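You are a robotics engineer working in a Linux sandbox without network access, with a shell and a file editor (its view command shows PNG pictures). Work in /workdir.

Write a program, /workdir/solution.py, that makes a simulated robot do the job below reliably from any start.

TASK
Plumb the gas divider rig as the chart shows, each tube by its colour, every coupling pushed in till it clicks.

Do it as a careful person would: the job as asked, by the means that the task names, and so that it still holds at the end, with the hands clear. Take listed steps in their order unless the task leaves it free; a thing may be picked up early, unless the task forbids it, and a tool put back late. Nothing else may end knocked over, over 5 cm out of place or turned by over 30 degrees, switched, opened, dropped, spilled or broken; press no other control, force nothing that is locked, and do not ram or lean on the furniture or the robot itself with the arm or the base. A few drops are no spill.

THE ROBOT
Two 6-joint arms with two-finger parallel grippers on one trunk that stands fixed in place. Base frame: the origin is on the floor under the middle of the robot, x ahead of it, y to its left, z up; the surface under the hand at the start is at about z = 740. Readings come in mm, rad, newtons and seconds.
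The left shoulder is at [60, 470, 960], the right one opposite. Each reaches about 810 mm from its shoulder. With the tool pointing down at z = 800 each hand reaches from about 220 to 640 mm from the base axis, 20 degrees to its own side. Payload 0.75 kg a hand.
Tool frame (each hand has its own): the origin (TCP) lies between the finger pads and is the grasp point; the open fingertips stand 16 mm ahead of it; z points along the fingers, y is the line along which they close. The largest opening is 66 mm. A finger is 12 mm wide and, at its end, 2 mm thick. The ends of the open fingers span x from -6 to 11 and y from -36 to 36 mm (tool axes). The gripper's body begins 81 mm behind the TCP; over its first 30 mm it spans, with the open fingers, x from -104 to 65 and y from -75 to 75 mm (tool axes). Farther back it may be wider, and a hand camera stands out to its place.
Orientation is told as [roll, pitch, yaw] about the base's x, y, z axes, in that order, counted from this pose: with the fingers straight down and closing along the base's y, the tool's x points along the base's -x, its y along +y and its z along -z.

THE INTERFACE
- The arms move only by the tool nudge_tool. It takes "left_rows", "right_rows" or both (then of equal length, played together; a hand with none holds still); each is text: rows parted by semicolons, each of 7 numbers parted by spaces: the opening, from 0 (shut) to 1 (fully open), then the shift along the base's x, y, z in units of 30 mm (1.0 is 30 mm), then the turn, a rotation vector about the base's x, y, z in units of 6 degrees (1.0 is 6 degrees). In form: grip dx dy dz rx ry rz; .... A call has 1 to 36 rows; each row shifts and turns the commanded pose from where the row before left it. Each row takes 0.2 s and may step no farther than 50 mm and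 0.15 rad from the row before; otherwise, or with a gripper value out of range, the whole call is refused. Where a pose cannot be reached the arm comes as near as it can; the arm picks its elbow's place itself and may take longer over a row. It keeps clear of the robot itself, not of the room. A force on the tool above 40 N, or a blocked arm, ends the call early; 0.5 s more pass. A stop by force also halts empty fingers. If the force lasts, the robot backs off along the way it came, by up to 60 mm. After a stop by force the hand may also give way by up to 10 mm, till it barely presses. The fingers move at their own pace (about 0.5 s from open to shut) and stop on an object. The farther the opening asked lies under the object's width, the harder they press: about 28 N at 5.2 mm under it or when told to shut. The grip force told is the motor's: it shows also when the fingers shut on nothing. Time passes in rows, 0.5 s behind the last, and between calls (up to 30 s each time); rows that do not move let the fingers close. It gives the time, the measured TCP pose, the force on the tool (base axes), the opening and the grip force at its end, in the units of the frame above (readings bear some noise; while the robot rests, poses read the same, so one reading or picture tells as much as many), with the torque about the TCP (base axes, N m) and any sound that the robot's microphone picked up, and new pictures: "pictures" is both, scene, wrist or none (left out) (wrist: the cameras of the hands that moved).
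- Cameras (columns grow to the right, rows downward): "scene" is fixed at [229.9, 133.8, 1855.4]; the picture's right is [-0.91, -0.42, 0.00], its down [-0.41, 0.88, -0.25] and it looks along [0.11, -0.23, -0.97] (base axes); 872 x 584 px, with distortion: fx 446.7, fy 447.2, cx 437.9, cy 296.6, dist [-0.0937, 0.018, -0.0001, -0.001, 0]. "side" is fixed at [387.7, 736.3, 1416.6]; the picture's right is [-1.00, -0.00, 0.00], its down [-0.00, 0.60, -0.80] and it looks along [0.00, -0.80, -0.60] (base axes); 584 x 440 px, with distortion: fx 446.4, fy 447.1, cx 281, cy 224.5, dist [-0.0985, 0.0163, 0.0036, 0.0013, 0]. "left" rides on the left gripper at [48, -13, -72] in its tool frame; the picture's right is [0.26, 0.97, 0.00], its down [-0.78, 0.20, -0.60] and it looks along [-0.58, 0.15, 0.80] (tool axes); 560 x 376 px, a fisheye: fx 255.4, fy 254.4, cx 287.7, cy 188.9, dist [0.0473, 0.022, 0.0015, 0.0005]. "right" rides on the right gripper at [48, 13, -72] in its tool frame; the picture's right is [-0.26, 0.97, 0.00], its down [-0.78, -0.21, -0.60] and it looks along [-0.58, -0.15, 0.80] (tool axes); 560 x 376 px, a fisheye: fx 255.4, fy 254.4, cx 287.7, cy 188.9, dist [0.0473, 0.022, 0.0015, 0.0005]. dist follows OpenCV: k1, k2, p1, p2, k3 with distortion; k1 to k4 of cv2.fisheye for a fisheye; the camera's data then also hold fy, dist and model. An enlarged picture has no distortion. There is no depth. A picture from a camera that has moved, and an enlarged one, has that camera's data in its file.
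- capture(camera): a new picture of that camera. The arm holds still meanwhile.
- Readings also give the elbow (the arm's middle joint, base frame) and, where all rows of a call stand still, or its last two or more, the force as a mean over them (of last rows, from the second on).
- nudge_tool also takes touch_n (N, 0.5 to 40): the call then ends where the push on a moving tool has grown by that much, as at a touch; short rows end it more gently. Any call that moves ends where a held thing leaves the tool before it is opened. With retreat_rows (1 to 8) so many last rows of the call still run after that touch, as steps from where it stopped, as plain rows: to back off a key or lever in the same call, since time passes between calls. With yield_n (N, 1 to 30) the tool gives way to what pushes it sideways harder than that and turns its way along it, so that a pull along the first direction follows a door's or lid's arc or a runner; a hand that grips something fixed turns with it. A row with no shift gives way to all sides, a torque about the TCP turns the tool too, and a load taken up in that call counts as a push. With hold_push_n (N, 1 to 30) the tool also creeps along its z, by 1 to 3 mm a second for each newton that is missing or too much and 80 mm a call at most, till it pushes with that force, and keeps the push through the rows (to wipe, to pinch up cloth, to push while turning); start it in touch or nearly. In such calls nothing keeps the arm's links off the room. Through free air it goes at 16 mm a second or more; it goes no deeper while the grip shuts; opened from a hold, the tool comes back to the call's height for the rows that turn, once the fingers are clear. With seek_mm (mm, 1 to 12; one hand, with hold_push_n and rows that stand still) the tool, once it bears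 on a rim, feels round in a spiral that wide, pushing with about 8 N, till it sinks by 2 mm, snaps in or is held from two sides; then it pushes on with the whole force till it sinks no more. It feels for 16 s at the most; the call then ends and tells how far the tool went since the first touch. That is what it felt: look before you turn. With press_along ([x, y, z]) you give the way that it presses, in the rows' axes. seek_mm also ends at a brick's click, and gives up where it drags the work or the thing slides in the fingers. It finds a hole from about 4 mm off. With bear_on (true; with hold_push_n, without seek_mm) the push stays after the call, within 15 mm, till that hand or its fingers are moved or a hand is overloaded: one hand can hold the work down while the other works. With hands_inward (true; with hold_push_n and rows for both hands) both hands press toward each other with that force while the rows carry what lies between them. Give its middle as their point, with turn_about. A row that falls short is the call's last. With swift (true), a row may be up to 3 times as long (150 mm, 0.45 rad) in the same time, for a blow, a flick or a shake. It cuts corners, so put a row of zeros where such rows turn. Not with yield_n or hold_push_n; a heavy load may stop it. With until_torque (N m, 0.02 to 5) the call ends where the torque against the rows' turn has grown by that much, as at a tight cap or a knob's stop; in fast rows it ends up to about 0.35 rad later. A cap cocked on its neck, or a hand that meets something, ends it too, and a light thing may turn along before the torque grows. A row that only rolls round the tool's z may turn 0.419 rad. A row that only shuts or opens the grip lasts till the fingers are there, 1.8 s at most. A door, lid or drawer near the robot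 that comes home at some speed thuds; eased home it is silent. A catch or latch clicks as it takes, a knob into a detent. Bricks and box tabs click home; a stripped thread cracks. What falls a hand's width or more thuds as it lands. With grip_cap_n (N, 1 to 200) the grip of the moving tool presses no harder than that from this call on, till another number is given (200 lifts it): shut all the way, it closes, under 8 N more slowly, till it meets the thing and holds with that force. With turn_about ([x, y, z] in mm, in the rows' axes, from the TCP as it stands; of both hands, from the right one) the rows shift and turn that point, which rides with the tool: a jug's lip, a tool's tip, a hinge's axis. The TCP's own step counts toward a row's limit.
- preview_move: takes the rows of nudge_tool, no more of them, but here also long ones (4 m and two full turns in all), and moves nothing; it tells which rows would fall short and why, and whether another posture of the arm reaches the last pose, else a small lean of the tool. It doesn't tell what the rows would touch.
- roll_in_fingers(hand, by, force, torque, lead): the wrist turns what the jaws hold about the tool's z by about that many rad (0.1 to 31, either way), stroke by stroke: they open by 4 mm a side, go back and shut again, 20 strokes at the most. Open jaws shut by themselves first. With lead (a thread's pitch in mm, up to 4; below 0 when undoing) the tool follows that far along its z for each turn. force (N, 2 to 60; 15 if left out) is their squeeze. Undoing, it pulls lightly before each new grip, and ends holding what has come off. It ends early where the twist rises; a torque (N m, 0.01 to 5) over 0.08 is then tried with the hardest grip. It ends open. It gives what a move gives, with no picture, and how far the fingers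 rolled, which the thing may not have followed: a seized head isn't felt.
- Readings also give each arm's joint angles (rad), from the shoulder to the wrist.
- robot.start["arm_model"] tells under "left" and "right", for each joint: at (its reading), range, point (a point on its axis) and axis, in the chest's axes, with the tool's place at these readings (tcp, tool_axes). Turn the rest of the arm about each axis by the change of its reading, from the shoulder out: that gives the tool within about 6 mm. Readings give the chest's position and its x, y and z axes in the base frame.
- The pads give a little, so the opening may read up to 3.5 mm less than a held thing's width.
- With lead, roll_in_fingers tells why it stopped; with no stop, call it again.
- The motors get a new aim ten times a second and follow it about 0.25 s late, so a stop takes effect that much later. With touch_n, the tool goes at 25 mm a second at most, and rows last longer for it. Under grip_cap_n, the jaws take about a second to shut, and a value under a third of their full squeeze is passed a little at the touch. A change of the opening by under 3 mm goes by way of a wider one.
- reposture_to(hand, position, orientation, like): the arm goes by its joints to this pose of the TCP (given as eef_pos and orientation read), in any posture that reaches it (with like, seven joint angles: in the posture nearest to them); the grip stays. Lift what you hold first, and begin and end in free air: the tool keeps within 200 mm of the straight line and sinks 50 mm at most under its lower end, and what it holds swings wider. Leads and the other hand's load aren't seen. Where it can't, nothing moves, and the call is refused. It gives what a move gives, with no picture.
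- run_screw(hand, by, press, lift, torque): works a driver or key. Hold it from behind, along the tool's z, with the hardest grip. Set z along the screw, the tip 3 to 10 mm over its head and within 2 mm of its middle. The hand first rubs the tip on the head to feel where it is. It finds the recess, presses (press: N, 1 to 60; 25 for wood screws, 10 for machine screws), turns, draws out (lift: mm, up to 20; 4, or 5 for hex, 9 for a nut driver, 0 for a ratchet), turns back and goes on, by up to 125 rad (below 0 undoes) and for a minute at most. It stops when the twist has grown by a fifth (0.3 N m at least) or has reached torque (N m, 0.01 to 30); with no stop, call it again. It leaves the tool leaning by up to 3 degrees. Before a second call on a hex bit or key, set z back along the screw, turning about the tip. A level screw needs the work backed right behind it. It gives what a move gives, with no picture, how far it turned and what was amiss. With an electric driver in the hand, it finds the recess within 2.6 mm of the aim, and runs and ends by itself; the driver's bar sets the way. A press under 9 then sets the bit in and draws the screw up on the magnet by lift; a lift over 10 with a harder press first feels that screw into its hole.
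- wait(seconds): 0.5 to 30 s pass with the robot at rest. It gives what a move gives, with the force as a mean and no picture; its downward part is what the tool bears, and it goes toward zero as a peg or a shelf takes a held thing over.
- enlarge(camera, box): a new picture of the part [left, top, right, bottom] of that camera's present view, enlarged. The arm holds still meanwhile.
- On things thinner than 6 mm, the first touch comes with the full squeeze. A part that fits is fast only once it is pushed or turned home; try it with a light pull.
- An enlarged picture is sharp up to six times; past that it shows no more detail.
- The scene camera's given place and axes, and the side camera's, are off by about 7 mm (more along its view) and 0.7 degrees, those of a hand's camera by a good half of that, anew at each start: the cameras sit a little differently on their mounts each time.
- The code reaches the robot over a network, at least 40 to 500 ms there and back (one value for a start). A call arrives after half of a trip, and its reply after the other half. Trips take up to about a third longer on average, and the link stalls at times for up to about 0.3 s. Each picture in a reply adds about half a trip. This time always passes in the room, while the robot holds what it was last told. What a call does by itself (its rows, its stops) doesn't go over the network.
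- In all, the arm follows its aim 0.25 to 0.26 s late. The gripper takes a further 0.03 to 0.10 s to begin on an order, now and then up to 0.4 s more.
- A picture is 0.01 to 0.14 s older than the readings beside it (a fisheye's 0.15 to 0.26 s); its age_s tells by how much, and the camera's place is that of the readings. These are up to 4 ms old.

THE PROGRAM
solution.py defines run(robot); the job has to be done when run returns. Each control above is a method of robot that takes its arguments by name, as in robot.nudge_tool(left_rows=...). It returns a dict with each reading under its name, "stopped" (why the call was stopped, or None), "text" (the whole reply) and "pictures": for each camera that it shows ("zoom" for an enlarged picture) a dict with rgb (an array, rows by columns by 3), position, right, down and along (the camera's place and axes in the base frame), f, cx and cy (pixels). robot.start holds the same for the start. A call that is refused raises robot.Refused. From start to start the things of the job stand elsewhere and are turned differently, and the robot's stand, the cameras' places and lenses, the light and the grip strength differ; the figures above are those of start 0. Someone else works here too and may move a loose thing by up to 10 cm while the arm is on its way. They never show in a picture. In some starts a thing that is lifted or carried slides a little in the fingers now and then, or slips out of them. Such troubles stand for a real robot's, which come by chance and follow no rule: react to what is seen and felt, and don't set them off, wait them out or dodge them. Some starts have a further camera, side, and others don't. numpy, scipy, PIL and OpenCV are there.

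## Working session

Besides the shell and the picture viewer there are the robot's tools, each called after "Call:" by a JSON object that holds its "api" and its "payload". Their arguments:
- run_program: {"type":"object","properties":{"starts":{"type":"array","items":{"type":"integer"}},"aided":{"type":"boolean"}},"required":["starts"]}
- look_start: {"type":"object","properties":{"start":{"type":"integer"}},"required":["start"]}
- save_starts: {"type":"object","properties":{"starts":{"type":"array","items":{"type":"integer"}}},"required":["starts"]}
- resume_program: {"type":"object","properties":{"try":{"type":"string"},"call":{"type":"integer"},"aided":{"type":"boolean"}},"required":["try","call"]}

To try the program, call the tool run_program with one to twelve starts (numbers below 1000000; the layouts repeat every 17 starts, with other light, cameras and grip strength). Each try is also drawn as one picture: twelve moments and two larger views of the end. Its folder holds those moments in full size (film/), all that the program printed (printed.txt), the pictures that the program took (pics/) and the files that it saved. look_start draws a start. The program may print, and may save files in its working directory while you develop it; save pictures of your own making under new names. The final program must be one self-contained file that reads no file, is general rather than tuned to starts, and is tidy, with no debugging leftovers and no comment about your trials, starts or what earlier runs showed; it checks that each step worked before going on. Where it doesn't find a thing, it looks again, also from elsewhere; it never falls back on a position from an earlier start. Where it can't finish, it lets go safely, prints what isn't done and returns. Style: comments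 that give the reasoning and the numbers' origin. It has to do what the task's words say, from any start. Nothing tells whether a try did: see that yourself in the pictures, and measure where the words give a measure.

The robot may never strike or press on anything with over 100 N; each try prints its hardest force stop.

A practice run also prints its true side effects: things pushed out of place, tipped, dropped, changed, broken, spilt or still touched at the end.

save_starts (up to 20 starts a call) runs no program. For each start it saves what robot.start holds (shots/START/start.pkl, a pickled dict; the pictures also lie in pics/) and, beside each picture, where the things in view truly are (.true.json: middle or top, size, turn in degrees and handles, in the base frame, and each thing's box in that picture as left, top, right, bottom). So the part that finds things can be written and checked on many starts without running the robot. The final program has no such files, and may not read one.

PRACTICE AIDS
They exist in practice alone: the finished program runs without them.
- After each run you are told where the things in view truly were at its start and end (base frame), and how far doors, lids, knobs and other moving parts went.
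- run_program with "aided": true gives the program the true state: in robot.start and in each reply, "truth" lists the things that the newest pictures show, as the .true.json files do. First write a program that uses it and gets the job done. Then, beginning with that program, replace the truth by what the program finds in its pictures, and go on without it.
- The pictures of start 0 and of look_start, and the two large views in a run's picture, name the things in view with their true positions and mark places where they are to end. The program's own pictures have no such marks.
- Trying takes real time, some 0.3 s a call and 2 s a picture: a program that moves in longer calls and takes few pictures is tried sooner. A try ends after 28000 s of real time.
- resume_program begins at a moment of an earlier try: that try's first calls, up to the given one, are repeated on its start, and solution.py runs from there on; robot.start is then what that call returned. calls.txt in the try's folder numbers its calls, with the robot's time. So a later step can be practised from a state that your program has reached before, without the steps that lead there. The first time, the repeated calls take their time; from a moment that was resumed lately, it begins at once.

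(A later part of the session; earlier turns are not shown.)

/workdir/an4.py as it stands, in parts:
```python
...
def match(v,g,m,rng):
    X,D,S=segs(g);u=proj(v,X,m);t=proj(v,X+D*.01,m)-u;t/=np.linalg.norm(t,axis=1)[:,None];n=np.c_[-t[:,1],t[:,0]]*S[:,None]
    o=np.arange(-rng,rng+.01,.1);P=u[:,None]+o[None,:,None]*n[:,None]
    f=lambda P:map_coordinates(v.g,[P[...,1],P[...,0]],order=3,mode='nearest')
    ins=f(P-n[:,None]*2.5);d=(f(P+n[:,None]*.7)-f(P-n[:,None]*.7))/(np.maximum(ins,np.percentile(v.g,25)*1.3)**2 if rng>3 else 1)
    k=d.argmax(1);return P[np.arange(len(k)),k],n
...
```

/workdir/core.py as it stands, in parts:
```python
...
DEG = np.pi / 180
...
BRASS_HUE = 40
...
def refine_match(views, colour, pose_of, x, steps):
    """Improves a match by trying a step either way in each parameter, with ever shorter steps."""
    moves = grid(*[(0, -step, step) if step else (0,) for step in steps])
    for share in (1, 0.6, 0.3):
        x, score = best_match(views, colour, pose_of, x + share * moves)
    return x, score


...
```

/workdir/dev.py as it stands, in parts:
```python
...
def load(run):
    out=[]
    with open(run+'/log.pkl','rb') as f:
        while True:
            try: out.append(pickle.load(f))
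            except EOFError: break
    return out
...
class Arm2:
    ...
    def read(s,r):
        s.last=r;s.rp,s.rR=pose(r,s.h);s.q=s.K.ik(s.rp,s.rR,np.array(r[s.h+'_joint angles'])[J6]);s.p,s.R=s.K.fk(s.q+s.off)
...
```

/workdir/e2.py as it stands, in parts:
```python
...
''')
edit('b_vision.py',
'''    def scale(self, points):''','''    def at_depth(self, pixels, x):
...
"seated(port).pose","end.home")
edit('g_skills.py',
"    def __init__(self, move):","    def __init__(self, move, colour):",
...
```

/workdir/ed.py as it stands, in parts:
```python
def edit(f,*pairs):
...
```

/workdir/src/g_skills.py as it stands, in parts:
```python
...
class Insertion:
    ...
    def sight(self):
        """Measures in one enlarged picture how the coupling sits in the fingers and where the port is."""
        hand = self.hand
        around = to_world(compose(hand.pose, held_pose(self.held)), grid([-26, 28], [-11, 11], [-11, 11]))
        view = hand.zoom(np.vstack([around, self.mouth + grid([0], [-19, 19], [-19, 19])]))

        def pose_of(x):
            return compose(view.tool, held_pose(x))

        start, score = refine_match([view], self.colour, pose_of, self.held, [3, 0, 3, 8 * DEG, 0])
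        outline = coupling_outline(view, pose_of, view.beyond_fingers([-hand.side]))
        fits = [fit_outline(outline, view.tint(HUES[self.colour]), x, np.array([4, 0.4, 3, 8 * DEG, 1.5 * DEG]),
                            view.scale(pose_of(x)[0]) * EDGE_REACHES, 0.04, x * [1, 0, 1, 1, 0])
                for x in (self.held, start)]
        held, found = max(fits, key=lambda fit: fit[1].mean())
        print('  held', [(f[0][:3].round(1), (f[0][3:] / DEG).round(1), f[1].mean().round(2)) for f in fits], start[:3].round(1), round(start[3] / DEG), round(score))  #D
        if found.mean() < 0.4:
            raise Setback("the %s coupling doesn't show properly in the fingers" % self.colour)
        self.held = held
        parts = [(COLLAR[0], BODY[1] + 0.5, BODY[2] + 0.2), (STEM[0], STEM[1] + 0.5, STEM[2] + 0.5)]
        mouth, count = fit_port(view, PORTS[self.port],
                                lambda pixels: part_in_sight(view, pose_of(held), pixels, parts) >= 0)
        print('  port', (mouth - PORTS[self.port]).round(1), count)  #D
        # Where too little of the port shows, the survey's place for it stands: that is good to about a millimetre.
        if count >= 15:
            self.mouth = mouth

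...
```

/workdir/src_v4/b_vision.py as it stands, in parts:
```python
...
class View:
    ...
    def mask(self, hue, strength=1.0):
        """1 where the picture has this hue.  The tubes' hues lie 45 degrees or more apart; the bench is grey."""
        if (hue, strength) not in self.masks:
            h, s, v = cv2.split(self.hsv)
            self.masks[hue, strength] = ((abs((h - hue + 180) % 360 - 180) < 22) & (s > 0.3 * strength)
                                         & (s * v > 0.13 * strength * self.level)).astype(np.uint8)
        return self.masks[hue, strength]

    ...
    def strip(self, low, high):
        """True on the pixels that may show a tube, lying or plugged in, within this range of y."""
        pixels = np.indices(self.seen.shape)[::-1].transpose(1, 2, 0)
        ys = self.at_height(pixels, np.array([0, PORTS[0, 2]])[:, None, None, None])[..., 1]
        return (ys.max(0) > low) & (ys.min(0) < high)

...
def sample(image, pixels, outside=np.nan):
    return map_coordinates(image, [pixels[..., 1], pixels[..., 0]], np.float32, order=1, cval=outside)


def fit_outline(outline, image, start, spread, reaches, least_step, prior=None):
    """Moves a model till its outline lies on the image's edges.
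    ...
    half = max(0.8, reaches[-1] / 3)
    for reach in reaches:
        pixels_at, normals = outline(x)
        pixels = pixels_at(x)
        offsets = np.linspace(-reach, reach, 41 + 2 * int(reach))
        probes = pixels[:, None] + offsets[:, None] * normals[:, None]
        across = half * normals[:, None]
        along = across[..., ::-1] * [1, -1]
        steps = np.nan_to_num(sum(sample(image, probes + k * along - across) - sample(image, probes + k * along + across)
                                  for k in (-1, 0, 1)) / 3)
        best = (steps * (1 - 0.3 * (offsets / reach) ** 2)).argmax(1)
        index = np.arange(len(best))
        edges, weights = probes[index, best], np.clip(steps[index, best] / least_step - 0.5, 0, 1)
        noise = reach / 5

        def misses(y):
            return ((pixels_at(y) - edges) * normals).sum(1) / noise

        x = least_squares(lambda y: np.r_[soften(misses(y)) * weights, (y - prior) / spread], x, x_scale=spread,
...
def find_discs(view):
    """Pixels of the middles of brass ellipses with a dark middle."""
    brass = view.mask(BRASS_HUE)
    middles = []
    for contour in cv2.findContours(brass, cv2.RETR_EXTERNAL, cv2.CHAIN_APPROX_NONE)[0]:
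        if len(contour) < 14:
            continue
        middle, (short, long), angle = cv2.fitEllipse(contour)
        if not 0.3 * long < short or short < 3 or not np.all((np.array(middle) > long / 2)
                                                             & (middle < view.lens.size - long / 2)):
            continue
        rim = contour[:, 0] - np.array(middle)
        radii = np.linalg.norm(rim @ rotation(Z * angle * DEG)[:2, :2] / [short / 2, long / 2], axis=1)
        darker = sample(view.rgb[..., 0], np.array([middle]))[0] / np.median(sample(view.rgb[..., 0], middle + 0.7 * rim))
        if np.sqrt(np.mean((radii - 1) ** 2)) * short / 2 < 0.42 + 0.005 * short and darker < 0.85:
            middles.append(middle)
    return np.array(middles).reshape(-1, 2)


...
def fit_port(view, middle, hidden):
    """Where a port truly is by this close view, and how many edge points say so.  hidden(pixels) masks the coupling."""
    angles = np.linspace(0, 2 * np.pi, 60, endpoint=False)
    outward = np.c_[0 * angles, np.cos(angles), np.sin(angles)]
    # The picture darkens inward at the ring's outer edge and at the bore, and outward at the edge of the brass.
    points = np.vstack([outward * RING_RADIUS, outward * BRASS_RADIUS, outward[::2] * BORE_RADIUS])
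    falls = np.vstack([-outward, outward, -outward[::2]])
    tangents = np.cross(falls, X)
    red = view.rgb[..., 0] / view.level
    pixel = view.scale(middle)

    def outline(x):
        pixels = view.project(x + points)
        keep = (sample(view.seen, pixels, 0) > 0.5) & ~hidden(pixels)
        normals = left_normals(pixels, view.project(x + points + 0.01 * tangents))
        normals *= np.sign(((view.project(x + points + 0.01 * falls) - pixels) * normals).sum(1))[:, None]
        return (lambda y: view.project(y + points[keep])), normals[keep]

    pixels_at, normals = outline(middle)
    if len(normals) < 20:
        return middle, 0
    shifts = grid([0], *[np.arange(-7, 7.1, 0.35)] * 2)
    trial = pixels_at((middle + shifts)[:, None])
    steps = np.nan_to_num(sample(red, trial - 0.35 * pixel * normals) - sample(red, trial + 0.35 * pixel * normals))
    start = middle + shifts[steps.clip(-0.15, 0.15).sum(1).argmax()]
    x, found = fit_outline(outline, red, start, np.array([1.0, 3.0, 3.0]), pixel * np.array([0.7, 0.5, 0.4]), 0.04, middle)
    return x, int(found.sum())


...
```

```bash
cd /workdir && cat > t30.py <<'E'
import glob,re,numpy as np
from dev import load
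tot=0
for run in sorted(glob.glob('runs/02[024]_*')):
    L=open(run+'/dbg.txt').read().split('\n');lg={n:(kw,r) for n,_,kw,r in load(run)}
    step=''
    for i,l in enumerate(L):
        if l.startswith('STEP'): step=l
        if l.startswith('  closed'):
            tot+=1
            p=L[i-1];m=re.match(r'\s+(\d+) (\w+) \[(.*?)\] err \[(.*?)\].*F \[(.*?)\]',p)
            if not m: continue
            n,h=int(m[1]),m[2];err=np.array(m[4].split(),float);F=np.array(m[5].split(),float)
            if err[2]>=1.8 or F[2]>17:
                a=lg[n][1];b=lg[n+2][1]
                held=next((x for x in L[i:i+8] if x.startswith('  held')),'')
                print(run[5:],n,'h',step.split()[-1],'errz',err[2],'Fz',F[2],'op',round(a[h+'_opening']-66*float(lg[n][0][h+'_rows'].split()[0]),1),'dz on closing',round(b[h+'_eef_pos'][2]-a[h+'_eef_pos'][2],1),bool(lg[n+1][1]['stopped']),l,re.sub(r'array|[()\[\]]| +(?= )','',held)[5:45])
print(tot)
E
python3 t30.py
```

```text
020_start37 252 h -1.0 errz 1.8 Fz 8.0 op -0.3 dz on closing -0.2 False   closed 12.9   2.4, 0. , 11.8, 43.8, 0. , 0.91,  2.5,
020_start38 55 h -1.0 errz 2.1 Fz 14.9 op 0.9 dz on closing 0.1 False   closed 12.9  -1.1, 0.2, 9.3, 15.2, -1.4, 0.95, -1.1,
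020_start38 125 h -1.0 errz 1.9 Fz 8.4 op -0.3 dz on closing 0.2 False   closed 12.6   0.9, 0.1, 12.6, 27.8, 0.1, 0.93,  0.8,
020_start38 207 h -1.0 errz 2.1 Fz 10.9 op 0.6 dz on closing -0.1 False   closed 12.6 
020_start38 224 h -1.0 errz 2.8 Fz 11.3 op -0.3 dz on closing -0.2 False   closed 12.6  2.1, 0.1, 8.7, 18.6, -1.7, 0.84, 2.1, 0
020_start38 254 h -1.0 errz 2.6 Fz 8.8 op 0.6 dz on closing 0.1 False   closed 12.6   3. , 0.1, 11.4, 39.2, -0.9, 0.98,  3. 
020_start38 284 h -1.0 errz 2.5 Fz 5.5 op -0.6 dz on closing -0.4 False   closed 12.9  4.6, 0.1, 9.8, 43.7, -0.4, 0.91, 4.6, 0
020_start38 315 h -1.0 errz 2.2 Fz 2.9 op -0.1 dz on closing 0.0 False   closed 12.6   0.7, 0.1, 12.4, 28.9, 0.1, 0.93,  0.7,
020_start39 31 h -1.0 errz 2.7 Fz 12.1 op -0.9 dz on closing -0.1 False   closed 12.7   0.7, 0.3, 12.2, 23.1, -0.3, 0.92,  0.7
020_start39 57 h -1.0 errz 2.3 Fz 6.8 op -0.4 dz on closing 0.0 False   closed 12.7   2. , 0.1, 11.1, 29.5, 1.3, 0.87,  1.9,
020_start39 85 h -1.0 errz 2.4 Fz 10.2 op 0.2 dz on closing -0.1 True   closed 12.7   2.7, 0.1, 12.8, 38.8, -0.8, 0.88,  2.7
020_start39 115 h -1.0 errz 2.5 Fz 14.4 op 0.2 dz on closing 0.0 True   closed 12.7  -0. , 0.1, 13. , 33.3, 0.6, 0.93,  0.2,
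020_start39 144 h -1.0 errz 2.4 Fz 7.4 op -0.1 dz on closing 0.0 False   closed 12.7   2. , -0.1, 13.4, 43.3, 0.8, 0.94,  2. 
020_start39 172 h -1.0 errz 2.5 Fz 12.4 op -0.1 dz on closing -0.3 False   closed 13.0  -4.5, 0.4, 12.5, 31.9, -0.2, 0.88, -4.5
020_start39 204 h -1.0 errz 2.4 Fz 5.0 op -0.4 dz on closing 0.2 False   closed 12.7 
020_start39 221 h -1.0 errz 2.4 Fz 9.9 op 0.4 dz on closing 0.1 False   closed 12.7   1.5, 0.2, 12.2, 28.8, -0.1, 0.98,  1.6
020_start39 250 h -1.0 errz 2.3 Fz 4.8 op -0.4 dz on closing 0.0 False   closed 12.7   2.5, 0.2, 11.3, 24.4, -0.1, 0.94,  2.7
020_start39 279 h -1.0 errz 2.3 Fz 4.5 op -0.4 dz on closing -0.1 False   closed 12.7   2.3, 0.1, 13.2, 40.1, 1.2, 0.98,  2.3,
020_start39 310 h -1.0 errz 2.3 Fz 7.0 op 0.3 dz on closing 0.4 False   closed 12.7   2.6, 0.3, 12.2, 37.3, 0.2, 0.98,  2.7,
020_start40 32 h -1.0 errz 2.4 Fz 5.1 op -0.1 dz on closing 0.0 False   closed 13.0   2.8, 0.2, 11.2, 29.7, 0.6, 0.89,  2.8,
020_start40 111 h -1.0 errz 2.1 Fz 12.9 op 0.4 dz on closing -0.1 False   closed 13.0 
020_start40 129 h -1.0 errz 2.1 Fz 7.5 op 0.6 dz on closing 0.1 False   closed 12.8   1.5, 0.1, 11.7, 29. , 0.1, 0.83,  1.5,
020_start40 157 h -1.0 errz 2.0 Fz 12.3 op 0.4 dz on closing 0.1 False   closed 13.0  2.3, 0.2, 9.9, 19.9, -1. , 0.88, 2.3, 0
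020_start40 184 h -1.0 errz 2.3 Fz 6.1 op -0.2 dz on closing -0.1 False   closed 13.0   3.1, 0.1, 12.5, 38.1, -0.4, 0.96,  3.1
020_start40 254 h -1.0 errz 1.8 Fz 7.4 op -0.5 dz on closing 0.1 False   closed 13.0  -0.1, 0.4, 14.7, 44.1, -2.3, 0.9, -2.1,
020_start41 31 h -1.0 errz 2.2 Fz 6.5 op -0.2 dz on closing 0.0 False   closed 12.8  -0.4, 0.4, 13. , 26.3, -1.3, 0.98, -0.4
020_start41 87 h -1.0 errz 1.9 Fz 5.9 op -0.0 dz on closing 0.0 False   closed 12.8   2.9, 0. , 12.2, 36.9, 1.2, 0.83,  2.8,
020_start41 115 h -1.0 errz 2.2 Fz 9.0 op -0.5 dz on closing 0.1 False   closed 12.8   3.8, 0.1, 11.1, 28.6, 0.6, 0.84,  3.8,
020_start41 144 h -1.0 errz 2.0 Fz 11.3 op -0.3 dz on closing -0.2 False   closed 12.8  -0.3, 0. , 11.2, 25.6, 1.5, 0.91, -0.5,
020_start41 172 h -1.0 errz 2.0 Fz 10.4 op 0.1 dz on closing 0.0 False   closed 12.8  -0.3, -0.1, 15.7, 38.8, 0.8, 0.92, -0.2
020_start41 200 h -1.0 errz 2.0 Fz 8.0 op -0.5 dz on closing -0.1 False   closed 12.8 
020_start41 220 h -1.0 errz 2.1 Fz 8.8 op 0.3 dz on closing 0.1 False   closed 12.8   0.5, 0.1, 12.2, 27.3, -0.2, 0.98,  0.5
020_start41 248 h -1.0 errz 3.8 Fz 3.4 op -0.3 dz on closing -0.3 False   closed 12.8   3.6, 0.1, 12.8, 45.3, -1.7, 0.94,  3.6
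020_start41 303 h -1.0 errz 2.4 Fz 6.8 op -0.2 dz on closing 0.1 False   closed 12.8 
020_start44 30 h -1.0 errz 2.0 Fz 9.4 op 0.1 dz on closing 0.0 False   closed 12.9   1.7, 0.1, 11.1, 32.9, 0.9, 0.82,  1.7,
020_start44 57 h -1.0 errz 2.0 Fz 13.8 op -0.0 dz on closing 0.0 False   closed 12.9  1.6, 0.1, 9.4, 20.2, -1.6, 0.82, 1.5, 0
020_start44 84 h -1.0 errz 2.1 Fz 10.4 op -0.0 dz on closing -0.2 False   closed 12.9  -2.2, 0.8, 15.2, 41.8, -0.4, 0.96, -2.1
020_start44 112 h -1.0 errz 1.9 Fz 6.5 op -0.4 dz on closing 0.1 False   closed 12.9 
020_start44 130 h -1.0 errz 1.9 Fz 17.5 op 0.8 dz on closing 0.0 False   closed 12.9   1.6, 0.1, 11.3, 30.2, 0.5, 0.81,  1.6,
020_start44 185 h -1.0 errz 1.9 Fz 8.4 op -0.0 dz on closing -0.1 False   closed 12.9 
020_start44 202 h -1.0 errz 2.3 Fz 8.1 op -0.4 dz on closing -0.2 False   closed 12.9   1.6, 0.1, 10.2, 19. , 0.4, 0.92,  1.6,
020_start44 259 h -1.0 errz 2.5 Fz -5.8 op -0.4 dz on closing -0.4 False   closed 12.9   3. , 0.3, 12.5, 37.3, 0. , 0.9,  3. , 
020_start45 51 h -1.0 errz 2.2 Fz 6.7 op 0.2 dz on closing -0.1 False   closed 12.8 
020_start45 175 h 3.0 errz 1.9 Fz 5.7 op -0.2 dz on closing -0.1 False   closed 12.8   2.8, 0.2, 14. , 24.8, -1.1, 0.82,  2.8
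020_start45 204 h -1.0 errz 2.6 Fz 7.9 op -0.1 dz on closing 0.0 False   closed 12.8  -0.3, 0.3, 11.5, 32.4, 0.4, 0.9, -0.3, 
020_start45 232 h -1.0 errz 2.5 Fz 6.7 op -0.1 dz on closing -0.4 False   closed 12.8   1.5, 0.2, 11.8, 26.1, -0.9, 0.81,  1.5
020_start45 338 h 3.0 errz 1.9 Fz 5.0 op 1.1 dz on closing 1.3 False   closed 13.3 
020_start48 86 h -1.0 errz 2.1 Fz 14.7 op -0.7 dz on closing 0.1 False   closed 12.7  2.2, 0.1, 9.3, 18.3, 0.1, 0.86, 2.2, 0.
020_start48 129 h -1.0 errz 1.9 Fz 8.1 op -0.7 dz on closing 0.0 False   closed 12.7   1.6, 0.1, 11.7, 29.8, 0.7, 1.0,  1.6, 
020_start48 186 h -1.0 errz 1.8 Fz 12.3 op -0.0 dz on closing -0.4 False   closed 12.7   3.1, 0.2, 10.7, 44.7, 0.1, 0.96,  3.2,
020_start48 216 h -1.0 errz 2.0 Fz 6.1 op -0.0 dz on closing 0.1 False   closed 12.7 
020_start49 30 h -1.0 errz 2.1 Fz 7.4 op 0.4 dz on closing 0.1 False   closed 12.9   0.9, 0.1, 12.2, 27.4, -0. , 0.84,  0.9
020_start49 238 h -1.0 errz 1.9 Fz 6.9 op 0.4 dz on closing 0.0 False   closed 12.9 
020_start49 284 h -1.0 errz 1.9 Fz 11.5 op -0.0 dz on closing 0.0 False   closed 12.9   0. , 0. , 12.9, 27.6, 0.7, 0.86, -0.1,
020_start49 311 h -1.0 errz 1.8 Fz 9.2 op 0.4 dz on closing 0.2 False   closed 12.9   2.1, 0.1, 11.9, 38.7, 0.2, 1.0,  2.1, 
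020_start50 54 h -1.0 errz 1.9 Fz 6.9 op -0.0 dz on closing 0.2 False   closed 13.3   2.1, 0.3, 12.6, 43.5, -1.5, 0.95,  1.9
020_start50 86 h -1.0 errz 1.8 Fz 10.3 op 0.4 dz on closing -0.3 False   closed 12.9   1.4, 0.1, 11.5, 28.9, 0.4, 0.9,  1.4, 
020_start50 117 h -1.0 errz 1.8 Fz 11.8 op 0.4 dz on closing 0.2 False   closed 12.9   2.1, 0.1, 11.1, 26.9, 0.5, 0.81,  2.1,
020_start50 148 h -1.0 errz 1.8 Fz 9.2 op 0.4 dz on closing -0.1 True   closed 12.9  -1.5, 0. , 15.1, 38.3, 1.9, 0.94, -1.5,
020_start50 179 h -1.0 errz 2.3 Fz 14.5 op 0.8 dz on closing 0.0 True   closed 12.9   1.2, 0.1, 12.5, 27.7, -0.3, 0.91,  1.2
020_start50 209 h -1.0 errz 2.4 Fz 7.1 op -0.0 dz on closing -0.2 False   closed 12.9   2.1, 0.1, 12. , 27.7, -0.1, 0.9,  2.1,
020_start50 256 h -1.0 errz 1.9 Fz 16.9 op -0.0 dz on closing 0.0 False   closed 12.9 
020_start50 309 h -1.0 errz 1.8 Fz 7.2 op -0.1 dz on closing -0.1 False   closed 12.9   2. , 0.2, 12.5, 38.3, 0.1, 1.0,  2.1, 
020_start50 338 h -1.0 errz 2.1 Fz 11.0 op -0.4 dz on closing 0.0 True   closed 12.9  -0.6, 0. , 10.5, 18.5, 0.3, 0.98, -0.6,
020_start50 363 h -1.0 errz 2.1 Fz 24.6 op -2.1 dz on closing 0.8 True   closed 12.9  -2.5, -0.1, 13.2, 29.4, -0.9, 0.91, -2.
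020_start51 31 h -1.0 errz 1.8 Fz 8.4 op 0.2 dz on closing -0.1 False   closed 12.6   2.2, 0.1, 12.2, 39.1, -0.4, 1.0,  2.3,
020_start51 111 h -1.0 errz 1.4 Fz 21.3 op -1.4 dz on closing 0.0 False   closed 12.6  -0.8, 0.2, 12.2, 22.5, -0.3, 0.89, -0.7
022_start52 243 h -1.0 errz 1.8 Fz 9.0 op -0.0 dz on closing 0.1 False   closed 12.9   2.6, 0.1, 12.9, 33.5, 0.1, 0.91,  2.7,
022_start52 273 h -1.0 errz 1.8 Fz 7.5 op -0.0 dz on closing -0.3 False   closed 12.9   1.1, 0. , 11. , 24.5, 0.5, 0.91,  1.1,
022_start52 395 h -1.0 errz 1.8 Fz 5.1 op -0.3 dz on closing -0.2 False   closed 12.9   1.7, 0.1, 11.2, 27.2, -0.2, 0.83,  1.7
022_start53 39 h -1.0 errz 2.1 Fz 7.6 op -0.2 dz on closing 0.0 False   closed 12.8   2.7, 0.2, 10.3, 27.7, -1. , 0.82,  2.8
022_start53 70 h -1.0 errz 1.8 Fz 8.0 op -0.4 dz on closing 0.1 False   closed 12.6   0.7, 0.2, 13.9, 37.7, 0.7, 0.96,  0.8,
022_start53 171 h -1.0 errz 2.3 Fz 10.0 op -0.6 dz on closing -0.1 False   closed 12.6   1.6, 0.2, 10. , 21.1, -0.5, 0.8, 1.7, 
022_start53 203 h -1.0 errz 2.0 Fz 8.9 op -0.2 dz on closing 0.0 False   closed 12.8 
022_start57 88 h -1.0 errz 2.2 Fz 6.6 op -0.1 dz on closing -0.2 False   closed 12.7   0.7, 0.1, 11.6, 27. , -0.2, 0.94,  0.7
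022_start57 121 h -1.0 errz 2.1 Fz 8.9 op -0.1 dz on closing -0.1 False   closed 12.7 
022_start57 145 h -1.0 errz 2.0 Fz 6.7 op -0.4 dz on closing 0.4 False   closed 12.7   1.9, 0.1, 12.3, 34., 0., 1.0,  1.9, 0.
022_start57 201 h -1.0 errz 2.0 Fz 10.1 op -0.1 dz on closing 0.0 False   closed 12.7   2.4, 0.1, 12.3, 44.7, 0.5, 0.94,  2.5,
022_start57 255 h -1.0 errz 1.9 Fz 4.9 op 0.2 dz on closing -0.2 False   closed 12.7 
022_start57 273 h -1.0 errz 1.8 Fz 10.0 op -1.1 dz on closing 0.0 False   closed 12.7   1.3, 0.1, 11.7, 26.1, -1. , 0.89,  1.3
022_start57 345 h -1.0 errz 1.9 Fz 17.8 op -1.9 dz on closing 0.2 False   closed 12.7   1.2, 0. , 12.4, 27.9, 0.2, 0.85,  1.1,
022_start57 403 h -1.0 errz 1.8 Fz 7.7 op 0.4 dz on closing 0.0 False   closed 12.7   3. , 0. , 12.3, 39. , 0.3, 0.98,  3.1,
022_start59 166 h -1.0 errz 1.8 Fz 9.8 op -0.2 dz on closing 0.2 True   closed 12.7   1.2, 0.3, 13.4, 44.1, -1.4, 0.9,  1.2,
022_start59 215 h -1.0 errz 2.0 Fz 3.9 op -0.2 dz on closing -0.1 False   closed 12.7   1.3, 0.2, 12. , 29. , -0.1, 1.0,  1.3,
022_start60 38 h -1.0 errz 2.6 Fz 7.1 op 0.1 dz on closing -0.1 False   closed 12.8   1.3, 0.2, 13.4, 42.8, 0.3, 0.98,  1.2,
022_start60 72 h -1.0 errz 2.4 Fz 8.8 op 0.2 dz on closing 0.0 False   closed 13.0   2.1, 0.2, 11.3, 28.1, 1.3, 0.94,  2. ,
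022_start60 125 h -1.0 errz 2.6 Fz 8.0 op 0.2 dz on closing 0.0 False   closed 12.8   2.3, 0.2, 11.9, 34.5, -0.6, 0.98,  2.3
022_start60 156 h -1.0 errz 1.9 Fz 14.2 op 0.1 dz on closing 0.2 False   closed 13.0 
022_start60 180 h -1.0 errz 2.4 Fz 6.8 op -0.5 dz on closing 0.1 False   closed 13.0   1. , 0.2, 13.6, 37.6, -1.2, 1.0,  1.1,
022_start60 209 h -1.0 errz 2.7 Fz 9.0 op 0.1 dz on closing -0.4 False   closed 13.0   1.4, 0.3, 12.3,  6.5, -0.1, 0.8,  1.3,
022_start60 238 h -1.0 errz 2.9 Fz 9.8 op 0.4 dz on closing 0.1 False   closed 13.7  1.4, 0.3, 9.7, 29.8, -0.9, 0.96, 1.4, 0
022_start60 269 h -1.0 errz 2.3 Fz 10.6 op 0.1 dz on closing -0.1 False   closed 12.8   1.9, 0.1, 13. , 38.6, -0.1, 0.98,  2. 
022_start60 388 h -1.0 errz 3.0 Fz 7.8 op -0.7 dz on closing -0.1 False   closed 12.8  -2.3, 0.3, 12.8, 28.7, 1.4, 0.88, -2.5,
022_start61 42 h -1.0 errz 2.0 Fz 1.2 op -0.2 dz on closing 0.0 False   closed 13.0   2.6, 0.1, 11.9, 32.9, -1.2, 0.9,  2.7,
022_start61 73 h -1.0 errz 1.8 Fz 13.4 op 0.9 dz on closing 0.0 False   closed 12.7 
022_start61 96 h -1.0 errz 2.1 Fz 10.9 op 0.4 dz on closing 0.0 False   closed 13.0  3.1, 0. , 9.2, 19.1, 0. , 0.85, 3.1, 0.
022_start61 123 h -1.0 errz 2.2 Fz 4.5 op 0.2 dz on closing 0.0 False   closed 13.0  -1.6, 0. , 15.5, 41.8, 1.5, 0.83, -1.6,
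022_start61 150 h -1.0 errz 2.6 Fz 7.2 op -0.1 dz on closing 0.1 False   closed 13.0  -0.9, 0.2, 16.7, 44.3, 0.5, 0.87, -0.7,
022_start61 177 h -1.0 errz 1.8 Fz 9.7 op 0.2 dz on closing 0.2 False   closed 13.0   2.7, 0.1, 11.4, 29.6, 0.1, 0.88,  2.6,
022_start61 205 h -1.0 errz 1.8 Fz 4.4 op -0.1 dz on closing 0.0 False   closed 13.0 
022_start61 220 h -1.0 errz 1.8 Fz 13.0 op -0.1 dz on closing 0.1 False   closed 13.0  -0.8, 0.1, 11.3, 18.7, -0.4, 0.95, -0.8
022_start62 39 h -1.0 errz 1.8 Fz 9.7 op 0.2 dz on closing 0.0 False   closed 12.6 
022_start62 371 h -1.0 errz 1.8 Fz 2.9 op -0.3 dz on closing 0.1 False   closed 12.9   2.6, 0.3, 10.3, 44.8, -1. , 0.92,  2.5
022_start62 401 h 3.0 errz 4.6 Fz 5.2 op 0.9 dz on closing 7.7 False   closed 1.7 
022_start62 423 h 3.0 errz 3.3 Fz 6.4 op 0.9 dz on closing 1.2 False   closed 13.2 
022_start62 445 h -1.0 errz 2.2 Fz 6.0 op -0.0 dz on closing 0.1 False   closed 12.9 
022_start63 41 h -1.0 errz 2.0 Fz 8.4 op 0.1 dz on closing -0.2 False   closed 12.8   0.7, 0.1, 10. , 17. , -0.3, 0.93, 0.7,
022_start63 301 h -1.0 errz 1.8 Fz 7.9 op 0.3 dz on closing 0.1 False   closed 12.8  -6.2, -0.4, 15.6, 38.7, -0.3, 0.98, -6.
022_start64 117 h -1.0 errz 3.4 Fz 12.2 op 0.8 dz on closing 0.0 False   closed 12.8   1.3, 0.2, 11.3, 25.7, -0.5, 0.86,  1.4
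022_start64 147 h -1.0 errz 2.9 Fz 7.2 op -0.5 dz on closing 0.0 False   closed 12.8   2. , 0.2, 10.7, 28. , -1.2, 0.92,  2. 
022_start64 176 h -1.0 errz 2.9 Fz 5.5 op -0.3 dz on closing -0.1 False   closed 12.9   1.2, 0.3, 12.8, 36.3, -1.4, 0.91,  1.3
022_start64 206 h -1.0 errz 1.9 Fz 5.2 op -0.3 dz on closing -0.2 False   closed 12.8   1.5, 0.2, 10.8, 19.9, 0.2, 0.79,  1.4,
022_start64 316 h -1.0 errz 3.2 Fz 2.1 op -0.3 dz on closing -0.2 False   closed 12.8 
022_start67 61 h -1.0 errz 2.1 Fz 5.3 op -0.0 dz on closing -0.1 False   closed 13.1   0.6, 0.2, 15.3, 41.8, 1.6, 0.96,  0.7,
022_start67 93 h -1.0 errz 3.1 Fz 4.0 op -0.0 dz on closing 0.0 False   closed 12.9   1.1, 0.2, 14.1, 27.8, 0.3, 0.82,  1.1,
022_start67 267 h -1.0 errz 2.0 Fz 8.5 op -0.4 dz on closing -0.1 False   closed 12.9  -0.4, 0.2, 9.2, 16.6, -0.8, 0.85, -0.4,
022_start67 291 h -1.0 errz 1.8 Fz 14.3 op 0.5 dz on closing 0.2 False   closed 12.9 
022_start67 336 h -1.0 errz 2.6 Fz 4.2 op -0.4 dz on closing -0.1 False   closed 13.1   0.1, 0.2, 11.8, 22.8, -0. , 0.92,  0.2
024_start68 41 h -1.0 errz 1.8 Fz 10.3 op 0.4 dz on closing 0.1 False   closed 12.7   1.7, 0.3, 12.1, 37.4, -1.6, 0.88,  0.7
024_start68 69 h -1.0 errz 2.1 Fz 6.8 op -0.2 dz on closing -0.2 False   closed 12.7   2.1, 0.2, 11. , 29. , 0.5, 0.94,  2.2,
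024_start68 149 h -1.0 errz 1.9 Fz 8.1 op -0.2 dz on closing 0.9 True   closed 12.7   1.4, 0.1, 10.9, 24.3, 0.6, 0.9,  1.5, 
024_start68 176 h -1.0 errz 2.2 Fz 6.0 op -0.6 dz on closing 0.1 False   closed 12.7   1.7, 0.2, 12.7, 38.1, 0.6, 0.94,  1.8,
024_start69 62 h -1.0 errz 1.9 Fz 9.0 op -0.1 dz on closing -0.2 False   closed 12.7   3. , 0.1, 10.9, 33.5, 0.6, 0.89,  3. ,
024_start69 187 h -1.0 errz 1.9 Fz 6.8 op -0.4 dz on closing 0.1 False   closed 12.7   1.8, 0.2, 11.1, 29.6, -0.1, 0.94,  1.8
024_start69 216 h -1.0 errz 1.9 Fz 6.1 op -0.4 dz on closing -0.1 False   closed 12.7   2.2, 0.1, 12.5, 38.7, -0.2, 1.0,  2.3,
024_start69 321 h -1.0 errz 1.8 Fz 9.7 op -0.1 dz on closing -0.2 False   closed 12.7   2.4, 0.2, 11.9, 25.6, 0.2, 0.92,  2.4,
024_start69 348 h -1.0 errz 6.1 Fz 2.2 op -0.4 dz on closing 0.1 False   closed 12.5   0.1, 0.1, 17.5, 27.2, 0.6, 0.85,  0.1,
024_start71 44 h -1.0 errz 2.1 Fz 10.3 op -0.1 dz on closing 0.2 False   closed 12.6  1.6, 0.1, 8.9, 18.1, -0.6, 0.82, 1.6, 0
024_start71 243 h -1.0 errz 2.1 Fz 9.2 op -0.5 dz on closing 0.0 False   closed 13.0 
024_start71 287 h -1.0 errz 1.8 Fz 9.0 op -0.5 dz on closing 0.2 False   closed 13.0   1.7, 0.4, 13.9, 44.4, -1.2, 0.95,  1.8
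024_start71 361 h -1.0 errz 2.2 Fz 6.2 op 0.2 dz on closing 0.0 False   closed 13.0 
024_start72 43 h -1.0 errz 3.0 Fz 10.8 op 0.8 dz on closing 0.2 True   closed 12.6 
024_start72 69 h -1.0 errz 2.3 Fz 8.0 op -0.4 dz on closing 0.0 False   closed 12.9   0.7, 0.1, 12.2, 28.4, 1.6, 0.8,  0.6, 
024_start72 102 h -1.0 errz 3.2 Fz 7.7 op -0.3 dz on closing 0.1 False   closed 12.6 
024_start72 128 h -1.0 errz 1.9 Fz 18.0 op 0.4 dz on closing 0.2 False   closed 12.9  1. , 0.1, 9.3, 17.4, -1.6, 0.84, 1. , 0
024_start72 157 h -1.0 errz 2.4 Fz 5.5 op -0.3 dz on closing -0.2 False   closed 12.9   1.8, 0.2, 11.8, 27.6, -0.6, 0.93,  1.8
024_start72 189 h -1.0 errz 1.8 Fz 14.3 op 0.8 dz on closing 0.1 False   closed 12.9 
024_start72 210 h -1.0 errz 2.2 Fz 13.0 op -0.6 dz on closing 0.1 False   closed 12.6 
024_start72 231 h -1.0 errz 2.0 Fz 10.5 op -0.3 dz on closing 0.1 False   closed 12.9 
024_start72 250 h -1.0 errz 3.4 Fz 11.4 op 0.4 dz on closing 0.0 False   closed 12.9  2.3, 0.1, 9.5, 18.5, -1.2, 0.83, 2.3, 0
024_start72 279 h -1.0 errz 3.8 Fz 5.5 op 0.1 dz on closing 0.0 False   closed 12.9   1. , 0.1, 13.1, 33.2, -0.4, 1.0,  1.1,
024_start72 337 h -1.0 errz 2.4 Fz 6.0 op 0.3 dz on closing -0.1 False   closed 12.6   1.5, 0.1, 12.5, 31.1, -0.4, 0.93,  1.5
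024_start72 365 h -1.0 errz 1.9 Fz 10.8 op 0.8 dz on closing 0.3 False   closed 12.6   1.7, 0.2, 12.5, 33. , -0.1, 0.93,  1.7
024_start72 393 h -1.0 errz 2.2 Fz 6.3 op -0.3 dz on closing 0.0 False   closed 12.9  -1.3, 0.2, 15.7, 44.8, 1.9, 0.88, -1.4,
024_start72 420 h -1.0 errz 2.1 Fz 14.0 op 0.3 dz on closing -0.2 False   closed 12.9   0.7, 0.2, 11. , 32.6, 1.2, 0.95,  0.6,
024_start73 43 h -1.0 errz 2.1 Fz 10.0 op 0.4 dz on closing 0.0 False   closed 12.8   2.2, 0.2, 11. , 24.2, -0.4, 0.9,  2.1,
024_start73 156 h -1.0 errz 2.0 Fz 5.5 op -0.3 dz on closing -0.1 False   closed 12.8   0.7, 0.1, 12. , 33.5, -0. , 0.98,  0.8
024_start73 215 h -1.0 errz 1.9 Fz 11.3 op 0.1 dz on closing -0.2 False   closed 12.8   1.6, 0.1, 11.1, 27.7, 1. , 0.84,  1.7,
024_start73 243 h -1.0 errz 1.8 Fz 9.0 op -0.5 dz on closing 0.0 False   closed 12.8 
024_start73 260 h -1.0 errz 2.1 Fz 7.6 op -0.2 dz on closing 0.1 False   closed 12.8   2.6, 0.1, 11.3, 29.4, -0.4, 0.94,  2.6
024_start73 289 h -1.0 errz 1.9 Fz 7.0 op -0.3 dz on closing -0.1 False   closed 12.8   1.7, 0.2, 11.2, 24.8, -0.2, 0.86,  1.7
024_start73 319 h -1.0 errz 2.2 Fz 6.7 op -0.2 dz on closing 0.0 False   closed 12.8   1.6, 0.3, 14. , 44.3, -0.4, 0.96,  1.6
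024_start73 350 h -1.0 errz 2.1 Fz 5.2 op 0.0 dz on closing -0.1 False   closed 12.8   1.5, 0.2, 12.9, 37.5, -0.2, 0.98,  1.5
024_start74 71 h -1.0 errz 1.8 Fz 9.2 op -0.0 dz on closing -0.1 False   closed 12.6 
024_start74 94 h -1.0 errz 1.8 Fz 8.8 op 0.5 dz on closing 0.0 False   closed 12.9   1. , 0.2, 11.6, 26.7, -1.4, 0.96,  1. 
024_start74 126 h -1.0 errz 2.0 Fz 8.1 op -0.0 dz on closing -0.2 False   closed 12.6   3. , 0.1, 12.1, 44.2, -0.4, 0.91,  3.,
024_start74 196 h -1.0 errz 2.1 Fz 8.8 op -0.0 dz on closing -0.1 False   closed 12.6   3.2, 0. , 10.8, 43.3, -0.8, 0.91,  3.2
024_start74 250 h -1.0 errz 1.9 Fz 9.9 op -0.6 dz on closing 0.0 False   closed 12.9 
024_start75 62 h -1.0 errz 1.9 Fz 10.9 op -0.7 dz on closing 0.3 False   closed 12.8  -0.6, 0.2, 12.6, 27.3, -0.1, 0.95, -0.6
024_start75 94 h -1.0 errz 1.8 Fz 11.7 op -0.3 dz on closing 0.1 False   closed 12.8   0.6, 0.2, 12. , 26.8, -0.1, 0.96,  0.6
024_start75 151 h -1.0 errz 1.9 Fz 5.0 op -0.1 dz on closing 0.0 False   closed 12.8   3.2, 0.1, 11.7, 37.6, 1.2, 0.94,  3.2,
024_start75 180 h -1.0 errz 2.0 Fz 5.7 op -0.3 dz on closing 0.3 False   closed 12.8 
024_start75 198 h -1.0 errz 2.3 Fz 9.4 op 0.2 dz on closing 0.0 False   closed 12.8  -3.2, 0.4, 12.9, 25.5, 1.3, 0.88, -3.2,
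024_start75 226 h -1.0 errz 2.6 Fz 8.0 op 0.0 dz on closing -0.4 False   closed 12.8  -0.9, 0. , 14. , 29.2, 0.2, 0.86, -0.9,
024_start75 273 h -1.0 errz 1.9 Fz 7.7 op -0.5 dz on closing 0.0 False   closed 12.8   0.5, 0.2, 12.7, 28. , -0.4, 1.0,  0.5,
024_start75 300 h -1.0 errz 2.4 Fz 7.9 op -0.1 dz on closing 0.1 False   closed 12.8   3. , 0. , 11.7, 44.1, 0.3, 0.93,  3. ,
024_start75 327 h -1.0 errz 2.3 Fz 5.3 op -0.3 dz on closing 0.5 False   closed 12.8   1.9, 0.2, 13.9, 42.4, -0.1, 1.0,  1.9,
024_start75 356 h -1.0 errz 2.6 Fz 4.5 op -0.3 dz on closing -0.3 False   closed 12.8 
024_start75 374 h -1.0 errz 1.8 Fz 6.2 op -0.5 dz on closing 0.0 False   closed 12.8  -0.6, 0.2, 12.8, 31.1, -0.5, 0.86, -0.6
024_start79 42 h -1.0 errz 1.9 Fz -2.0 op -0.0 dz on closing 0.4 False   closed 12.9 
024_start79 65 h -1.0 errz 2.2 Fz 8.2 op -0.0 dz on closing 0.1 False   closed 12.6 
024_start79 191 h 3.0 errz 2.0 Fz 5.4 op -0.3 dz on closing -0.2 False   closed 12.6   2. , 0.1, 14.5, 23.3, -1.3, 0.84,  2. 
024_start79 227 h -1.0 errz 2.3 Fz 9.4 op -0.3 dz on closing 0.0 False   closed 12.6   1. , 0.1, 11. , 32.1, -0.5, 1.0,  1. ,
024_start79 254 h -1.0 errz 2.5 Fz 6.9 op -0.3 dz on closing 0.2 False   closed 12.6   2.2, 0.1, 11.6, 28.3, 0.1, 1.0,  2.2, 
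024_start79 395 h 3.0 errz 4.2 Fz 5.9 op 0.6 dz on closing 0.0 False   closed 13.2 
024_start80 127 h -1.0 errz 2.0 Fz 5.9 op 0.1 dz on closing 0.0 False   closed 13.0   0.7, 0.4, 14.2, 37.2, -1.6, 0.85,  0.6
024_start80 157 h -1.0 errz 2.1 Fz 8.5 op 0.2 dz on closing 0.0 False   closed 13.0 
024_start80 177 h -1.0 errz 2.4 Fz 7.9 op 0.1 dz on closing 0.1 False   closed 13.0   0.1, 0. , 13.5, 37.9, 1.5, 0.94,  0.1,
024_start80 206 h -1.0 errz 2.4 Fz 8.8 op 0.4 dz on closing 0.0 False   closed 13.0   3.3, 0.1, 10.5, 28.8, 1.5, 0.92,  3.3,
024_start80 233 h -1.0 errz 2.0 Fz 8.7 op 0.2 dz on closing 0.1 False   closed 13.0   2.7, 0.2, 11.3, 29.6, 0.1, 0.85,  2.7,
024_start80 290 h -1.0 errz 2.0 Fz 6.7 op -0.1 dz on closing -0.4 False   closed 13.1   2.4, 0.1, 11.7, 38.7, 2.1, 0.94,  2.4,
024_start82 44 h -1.0 errz 2.5 Fz 11.3 op -0.0 dz on closing 0.1 False   closed 12.9   2.1, 0.1, 12. , 34.3, -0. , 0.93,  2.2
024_start82 75 h -1.0 errz 2.8 Fz 17.3 op 0.9 dz on closing 0.1 False   closed 12.9   2.1, 0.1, 12. , 29.1, 0.3, 0.82,  2.1,
024_start82 106 h -1.0 errz 2.5 Fz 9.1 op -0.0 dz on closing 0.0 False   closed 12.9 
024_start82 130 h -1.0 errz 3.3 Fz 10.5 op 0.9 dz on closing -0.3 False   closed 12.9   1.6, 0.1, 10. , 22.5, -1.5, 0.85, 1.6,
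024_start82 157 h -1.0 errz 2.6 Fz 6.9 op -0.3 dz on closing 0.2 False   closed 12.9   0.1, 0.2, 12.5, 31.8, -0.7, 0.91,  0.2
024_start82 185 h -1.0 errz 2.7 Fz 14.1 op 0.6 dz on closing -0.1 False   closed 12.9   1.5, 0.1, 10.6, 29.4, 1.3, 0.93,  1.4,
024_start82 218 h -1.0 errz 2.7 Fz 4.0 op -0.4 dz on closing -0.2 False   closed 12.9  2.6, 0.2, 9.8, 28.2, 1.2, 0.8, 2.7, 0.3
024_start82 245 h -1.0 errz 2.9 Fz 11.6 op -0.0 dz on closing -0.2 False   closed 12.9 
024_start82 262 h -1.0 errz 3.0 Fz 4.8 op -0.0 dz on closing -0.1 False   closed 12.9   0.6, 0.3, 12.1, 29.5, -1.5, 0.96,  0.6
024_start82 291 h -1.0 errz 1.9 Fz 3.5 op -0.3 dz on closing -0.1 False   closed 12.9   2.7, 0.2, 11.8, 38.7, 0.1, 0.92,  2.7,
024_start82 321 h -1.0 errz 2.6 Fz 7.8 op -0.0 dz on closing 0.0 False   closed 12.9   2.5, 0.1, 12.4, 44.3, -0.2, 0.98,  2.5
024_start82 350 h -1.0 errz 3.0 Fz 9.7 op 0.2 dz on closing 0.0 False   closed 12.9 
024_start82 370 h -1.0 errz 2.4 Fz -3.4 op -0.3 dz on closing 0.7 False   closed 12.9   0.2, 0.1, 11.7, 24. , 1.2, 0.76,  0.1,
024_start83 43 h -1.0 errz 2.0 Fz 8.4 op -0.2 dz on closing -0.2 False   closed 12.7 
024_start83 69 h -1.0 errz 2.1 Fz 11.9 op 1.0 dz on closing 0.0 False   closed 12.7   1. , 0.2, 12. , 29.9, 0.6, 0.96,  1. ,
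024_start83 102 h -1.0 errz 1.9 Fz 6.5 op 0.1 dz on closing 0.0 False   closed 12.7 
024_start83 155 h -1.0 errz 1.9 Fz 11.6 op 0.1 dz on closing 0.0 False   closed 12.7 
024_start83 281 h -1.0 errz 2.2 Fz 11.3 op 0.8 dz on closing 0.2 False   closed 12.7   2.1, 0.1, 13.1, 38. , 0.4, 0.89,  2.2,
451
```

```bash
cd /workdir && python3 - <<'E'
from ed import edit
edit('b_vision.py',
'''        steps = np.nan_to_num(sum(sample(image, probes + k * along - across) - sample(image, probes + k * along + across)
                                  for k in (-1, 0, 1)) / 3)
''','''        steps = np.nan_to_num(sum(sample(image, line - across) - sample(image, line + across)
                                  for line in (probes - along, probes, probes + along)) / 3)
''',
'''    brass = view.mask(BRASS_HUE)
    middles = []
''','''    brass, red = view.mask(BRASS_HUE), view.rgb[..., 0]
    middles = []
''',
'''sample(view.rgb[..., 0], np.array([middle]))[0] / np.median(sample(view.rgb[..., 0], middle + 0.7 * rim))''',
'''sample(red, np.array([middle]))[0] / np.median(sample(red, middle + 0.7 * rim))''',
'''    x, found = fit_outline(outline, red, start, np.array([1.0, 3.0, 3.0]), pixel * np.array([0.7, 0.5, 0.4]), 0.04, middle)
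''','''    x, found = fit_outline(outline, red, start, np.array([1.0, 3.0, 3.0]), pixel * np.array([0.7, 0.5, 0.4]), 0.04,
                           middle)
''')
E
cat > final.py <<'E'
# builds final_solution.py: no debug lines; reports lint
import glob,re,ast,builtins,collections
parts=[''.join(l for l in open(f) if not l.rstrip().endswith('#D')).strip('\n') for f in sorted(glob.glob('/workdir/src/*.py'))]
s='\n\n\n'.join(parts)+'\n'
open('/workdir/final_solution.py','w').write(s)
L=s.split('\n')
for i,l in enumerate(L,1):
    if len(l)>120: print('long',i)
    if l!=l.rstrip(): print('trailing',i)
    if re.search(r'#D|open\(|imwrite|pickle|truth|import sys',l): print('debug?',i,l)
if '\n\n\n\n' in s: print('3 blank lines')
t=ast.parse(s)
loads=collections.Counter([n.id for n in ast.walk(t) if isinstance(n,ast.Name) and isinstance(n.ctx,ast.Load)]+[n.attr for n in ast.walk(t) if isinstance(n,ast.Attribute) and isinstance(n.ctx,ast.Load)])
stores=set()
for n in ast.walk(t):
    if isinstance(n,(ast.FunctionDef,ast.ClassDef)): stores.add(n.name)
    if isinstance(n,ast.Name) and isinstance(n.ctx,ast.Store): stores.add(n.id)
    if isinstance(n,ast.Attribute) and isinstance(n.ctx,ast.Store): stores.add(n.attr)
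    if isinstance(n,ast.alias): stores.add(n.asname or n.name)
    if isinstance(n,ast.arg): stores.add(n.arg)
    if isinstance(n,ast.ExceptHandler) and n.name: stores.add(n.name)
print('never read:',sorted(x for x in stores if not loads[x]))
print('undefined:',{n.id for n in ast.walk(t) if isinstance(n,ast.Name)}-stores-set(dir(builtins)))
for f in ast.walk(t):
    if isinstance(f,ast.FunctionDef):
        st={n.id for n in ast.walk(f) if isinstance(n,ast.Name) and isinstance(n.ctx,ast.Store)}|{a.arg for a in f.args.args}
        ld={n.id for n in ast.walk(f) if isinstance(n,ast.Name) and isinstance(n.ctx,ast.Load)}
        if st-ld-{'_'}: print('unused in',f.name,st-ld-{'_'})
print(len(L),'lines')
E
./build.sh; python3 final.py; python3 -c "import final_solution"; cp core.py solution.py; sed -n 128,150p src/b_vision.py
```

```text
never read: ['_']
undefined: set()
unused in sight {'score'}
1902 lines
        if self.lens.fisheye is not None:
            seen = cv2.circle(seen * 0, tuple(int(c) for c in self.lens.centre), int(1.18 * self.lens.focal[0]), 1, -1)
        for corners in finger_points(self.opening, 5, sides):
            pixels = self.lens.pixels(to_local(self.arm.mount, corners))
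            cv2.fillConvexPoly(seen, cv2.convexHull(pixels.clip(-5e3, 5e3).astype(np.int32)), 0)
        return cv2.erode(seen, np.ones((5, 5), np.uint8))


def finger_points(opening, count, sides=(1, -1)):
    """For each convex stretch of each finger, the corners of so many cross sections, in the tool frame."""
    return [np.vstack([grid(s[1:3], side * (s[3:5] + opening / 2), s[:1]) for s in np.linspace(a, b, count)])
            for side in sides for a, b in zip(FINGER, FINGER[1:])]


def sample(image, pixels, outside=np.nan):
    return map_coordinates(image, [pixels[..., 1], pixels[..., 0]], np.float32, order=1, cval=outside)


def fit_outline(outline, image, start, spread, reaches, least_step, prior=None):
    """Moves a model till its outline lies on the image's edges.

    outline(x) gives a function from parameters to the pixels of the edge points in sight at x, and for each point
    the direction in which the image should fall.  Edges are sought within each of the reaches (pixels) in turn.
```

```bash
cd /workdir && python3 - <<'E'
from ed import edit
edit('g_skills.py',"start, score = refine_match([view], self.colour, pose_of, self.held, [3, 0, 3, 8 * DEG, 0])",
"start = refine_match([view], self.colour, pose_of, self.held, [3, 0, 3, 8 * DEG, 0])[0]",
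", round(start[3] / DEG), round(score))  #D", ", round(start[3] / DEG))  #D")
E
./build.sh; python3 final.py; cp core.py solution.py
```

```text
never read: ['_']
undefined: set()
1902 lines
```

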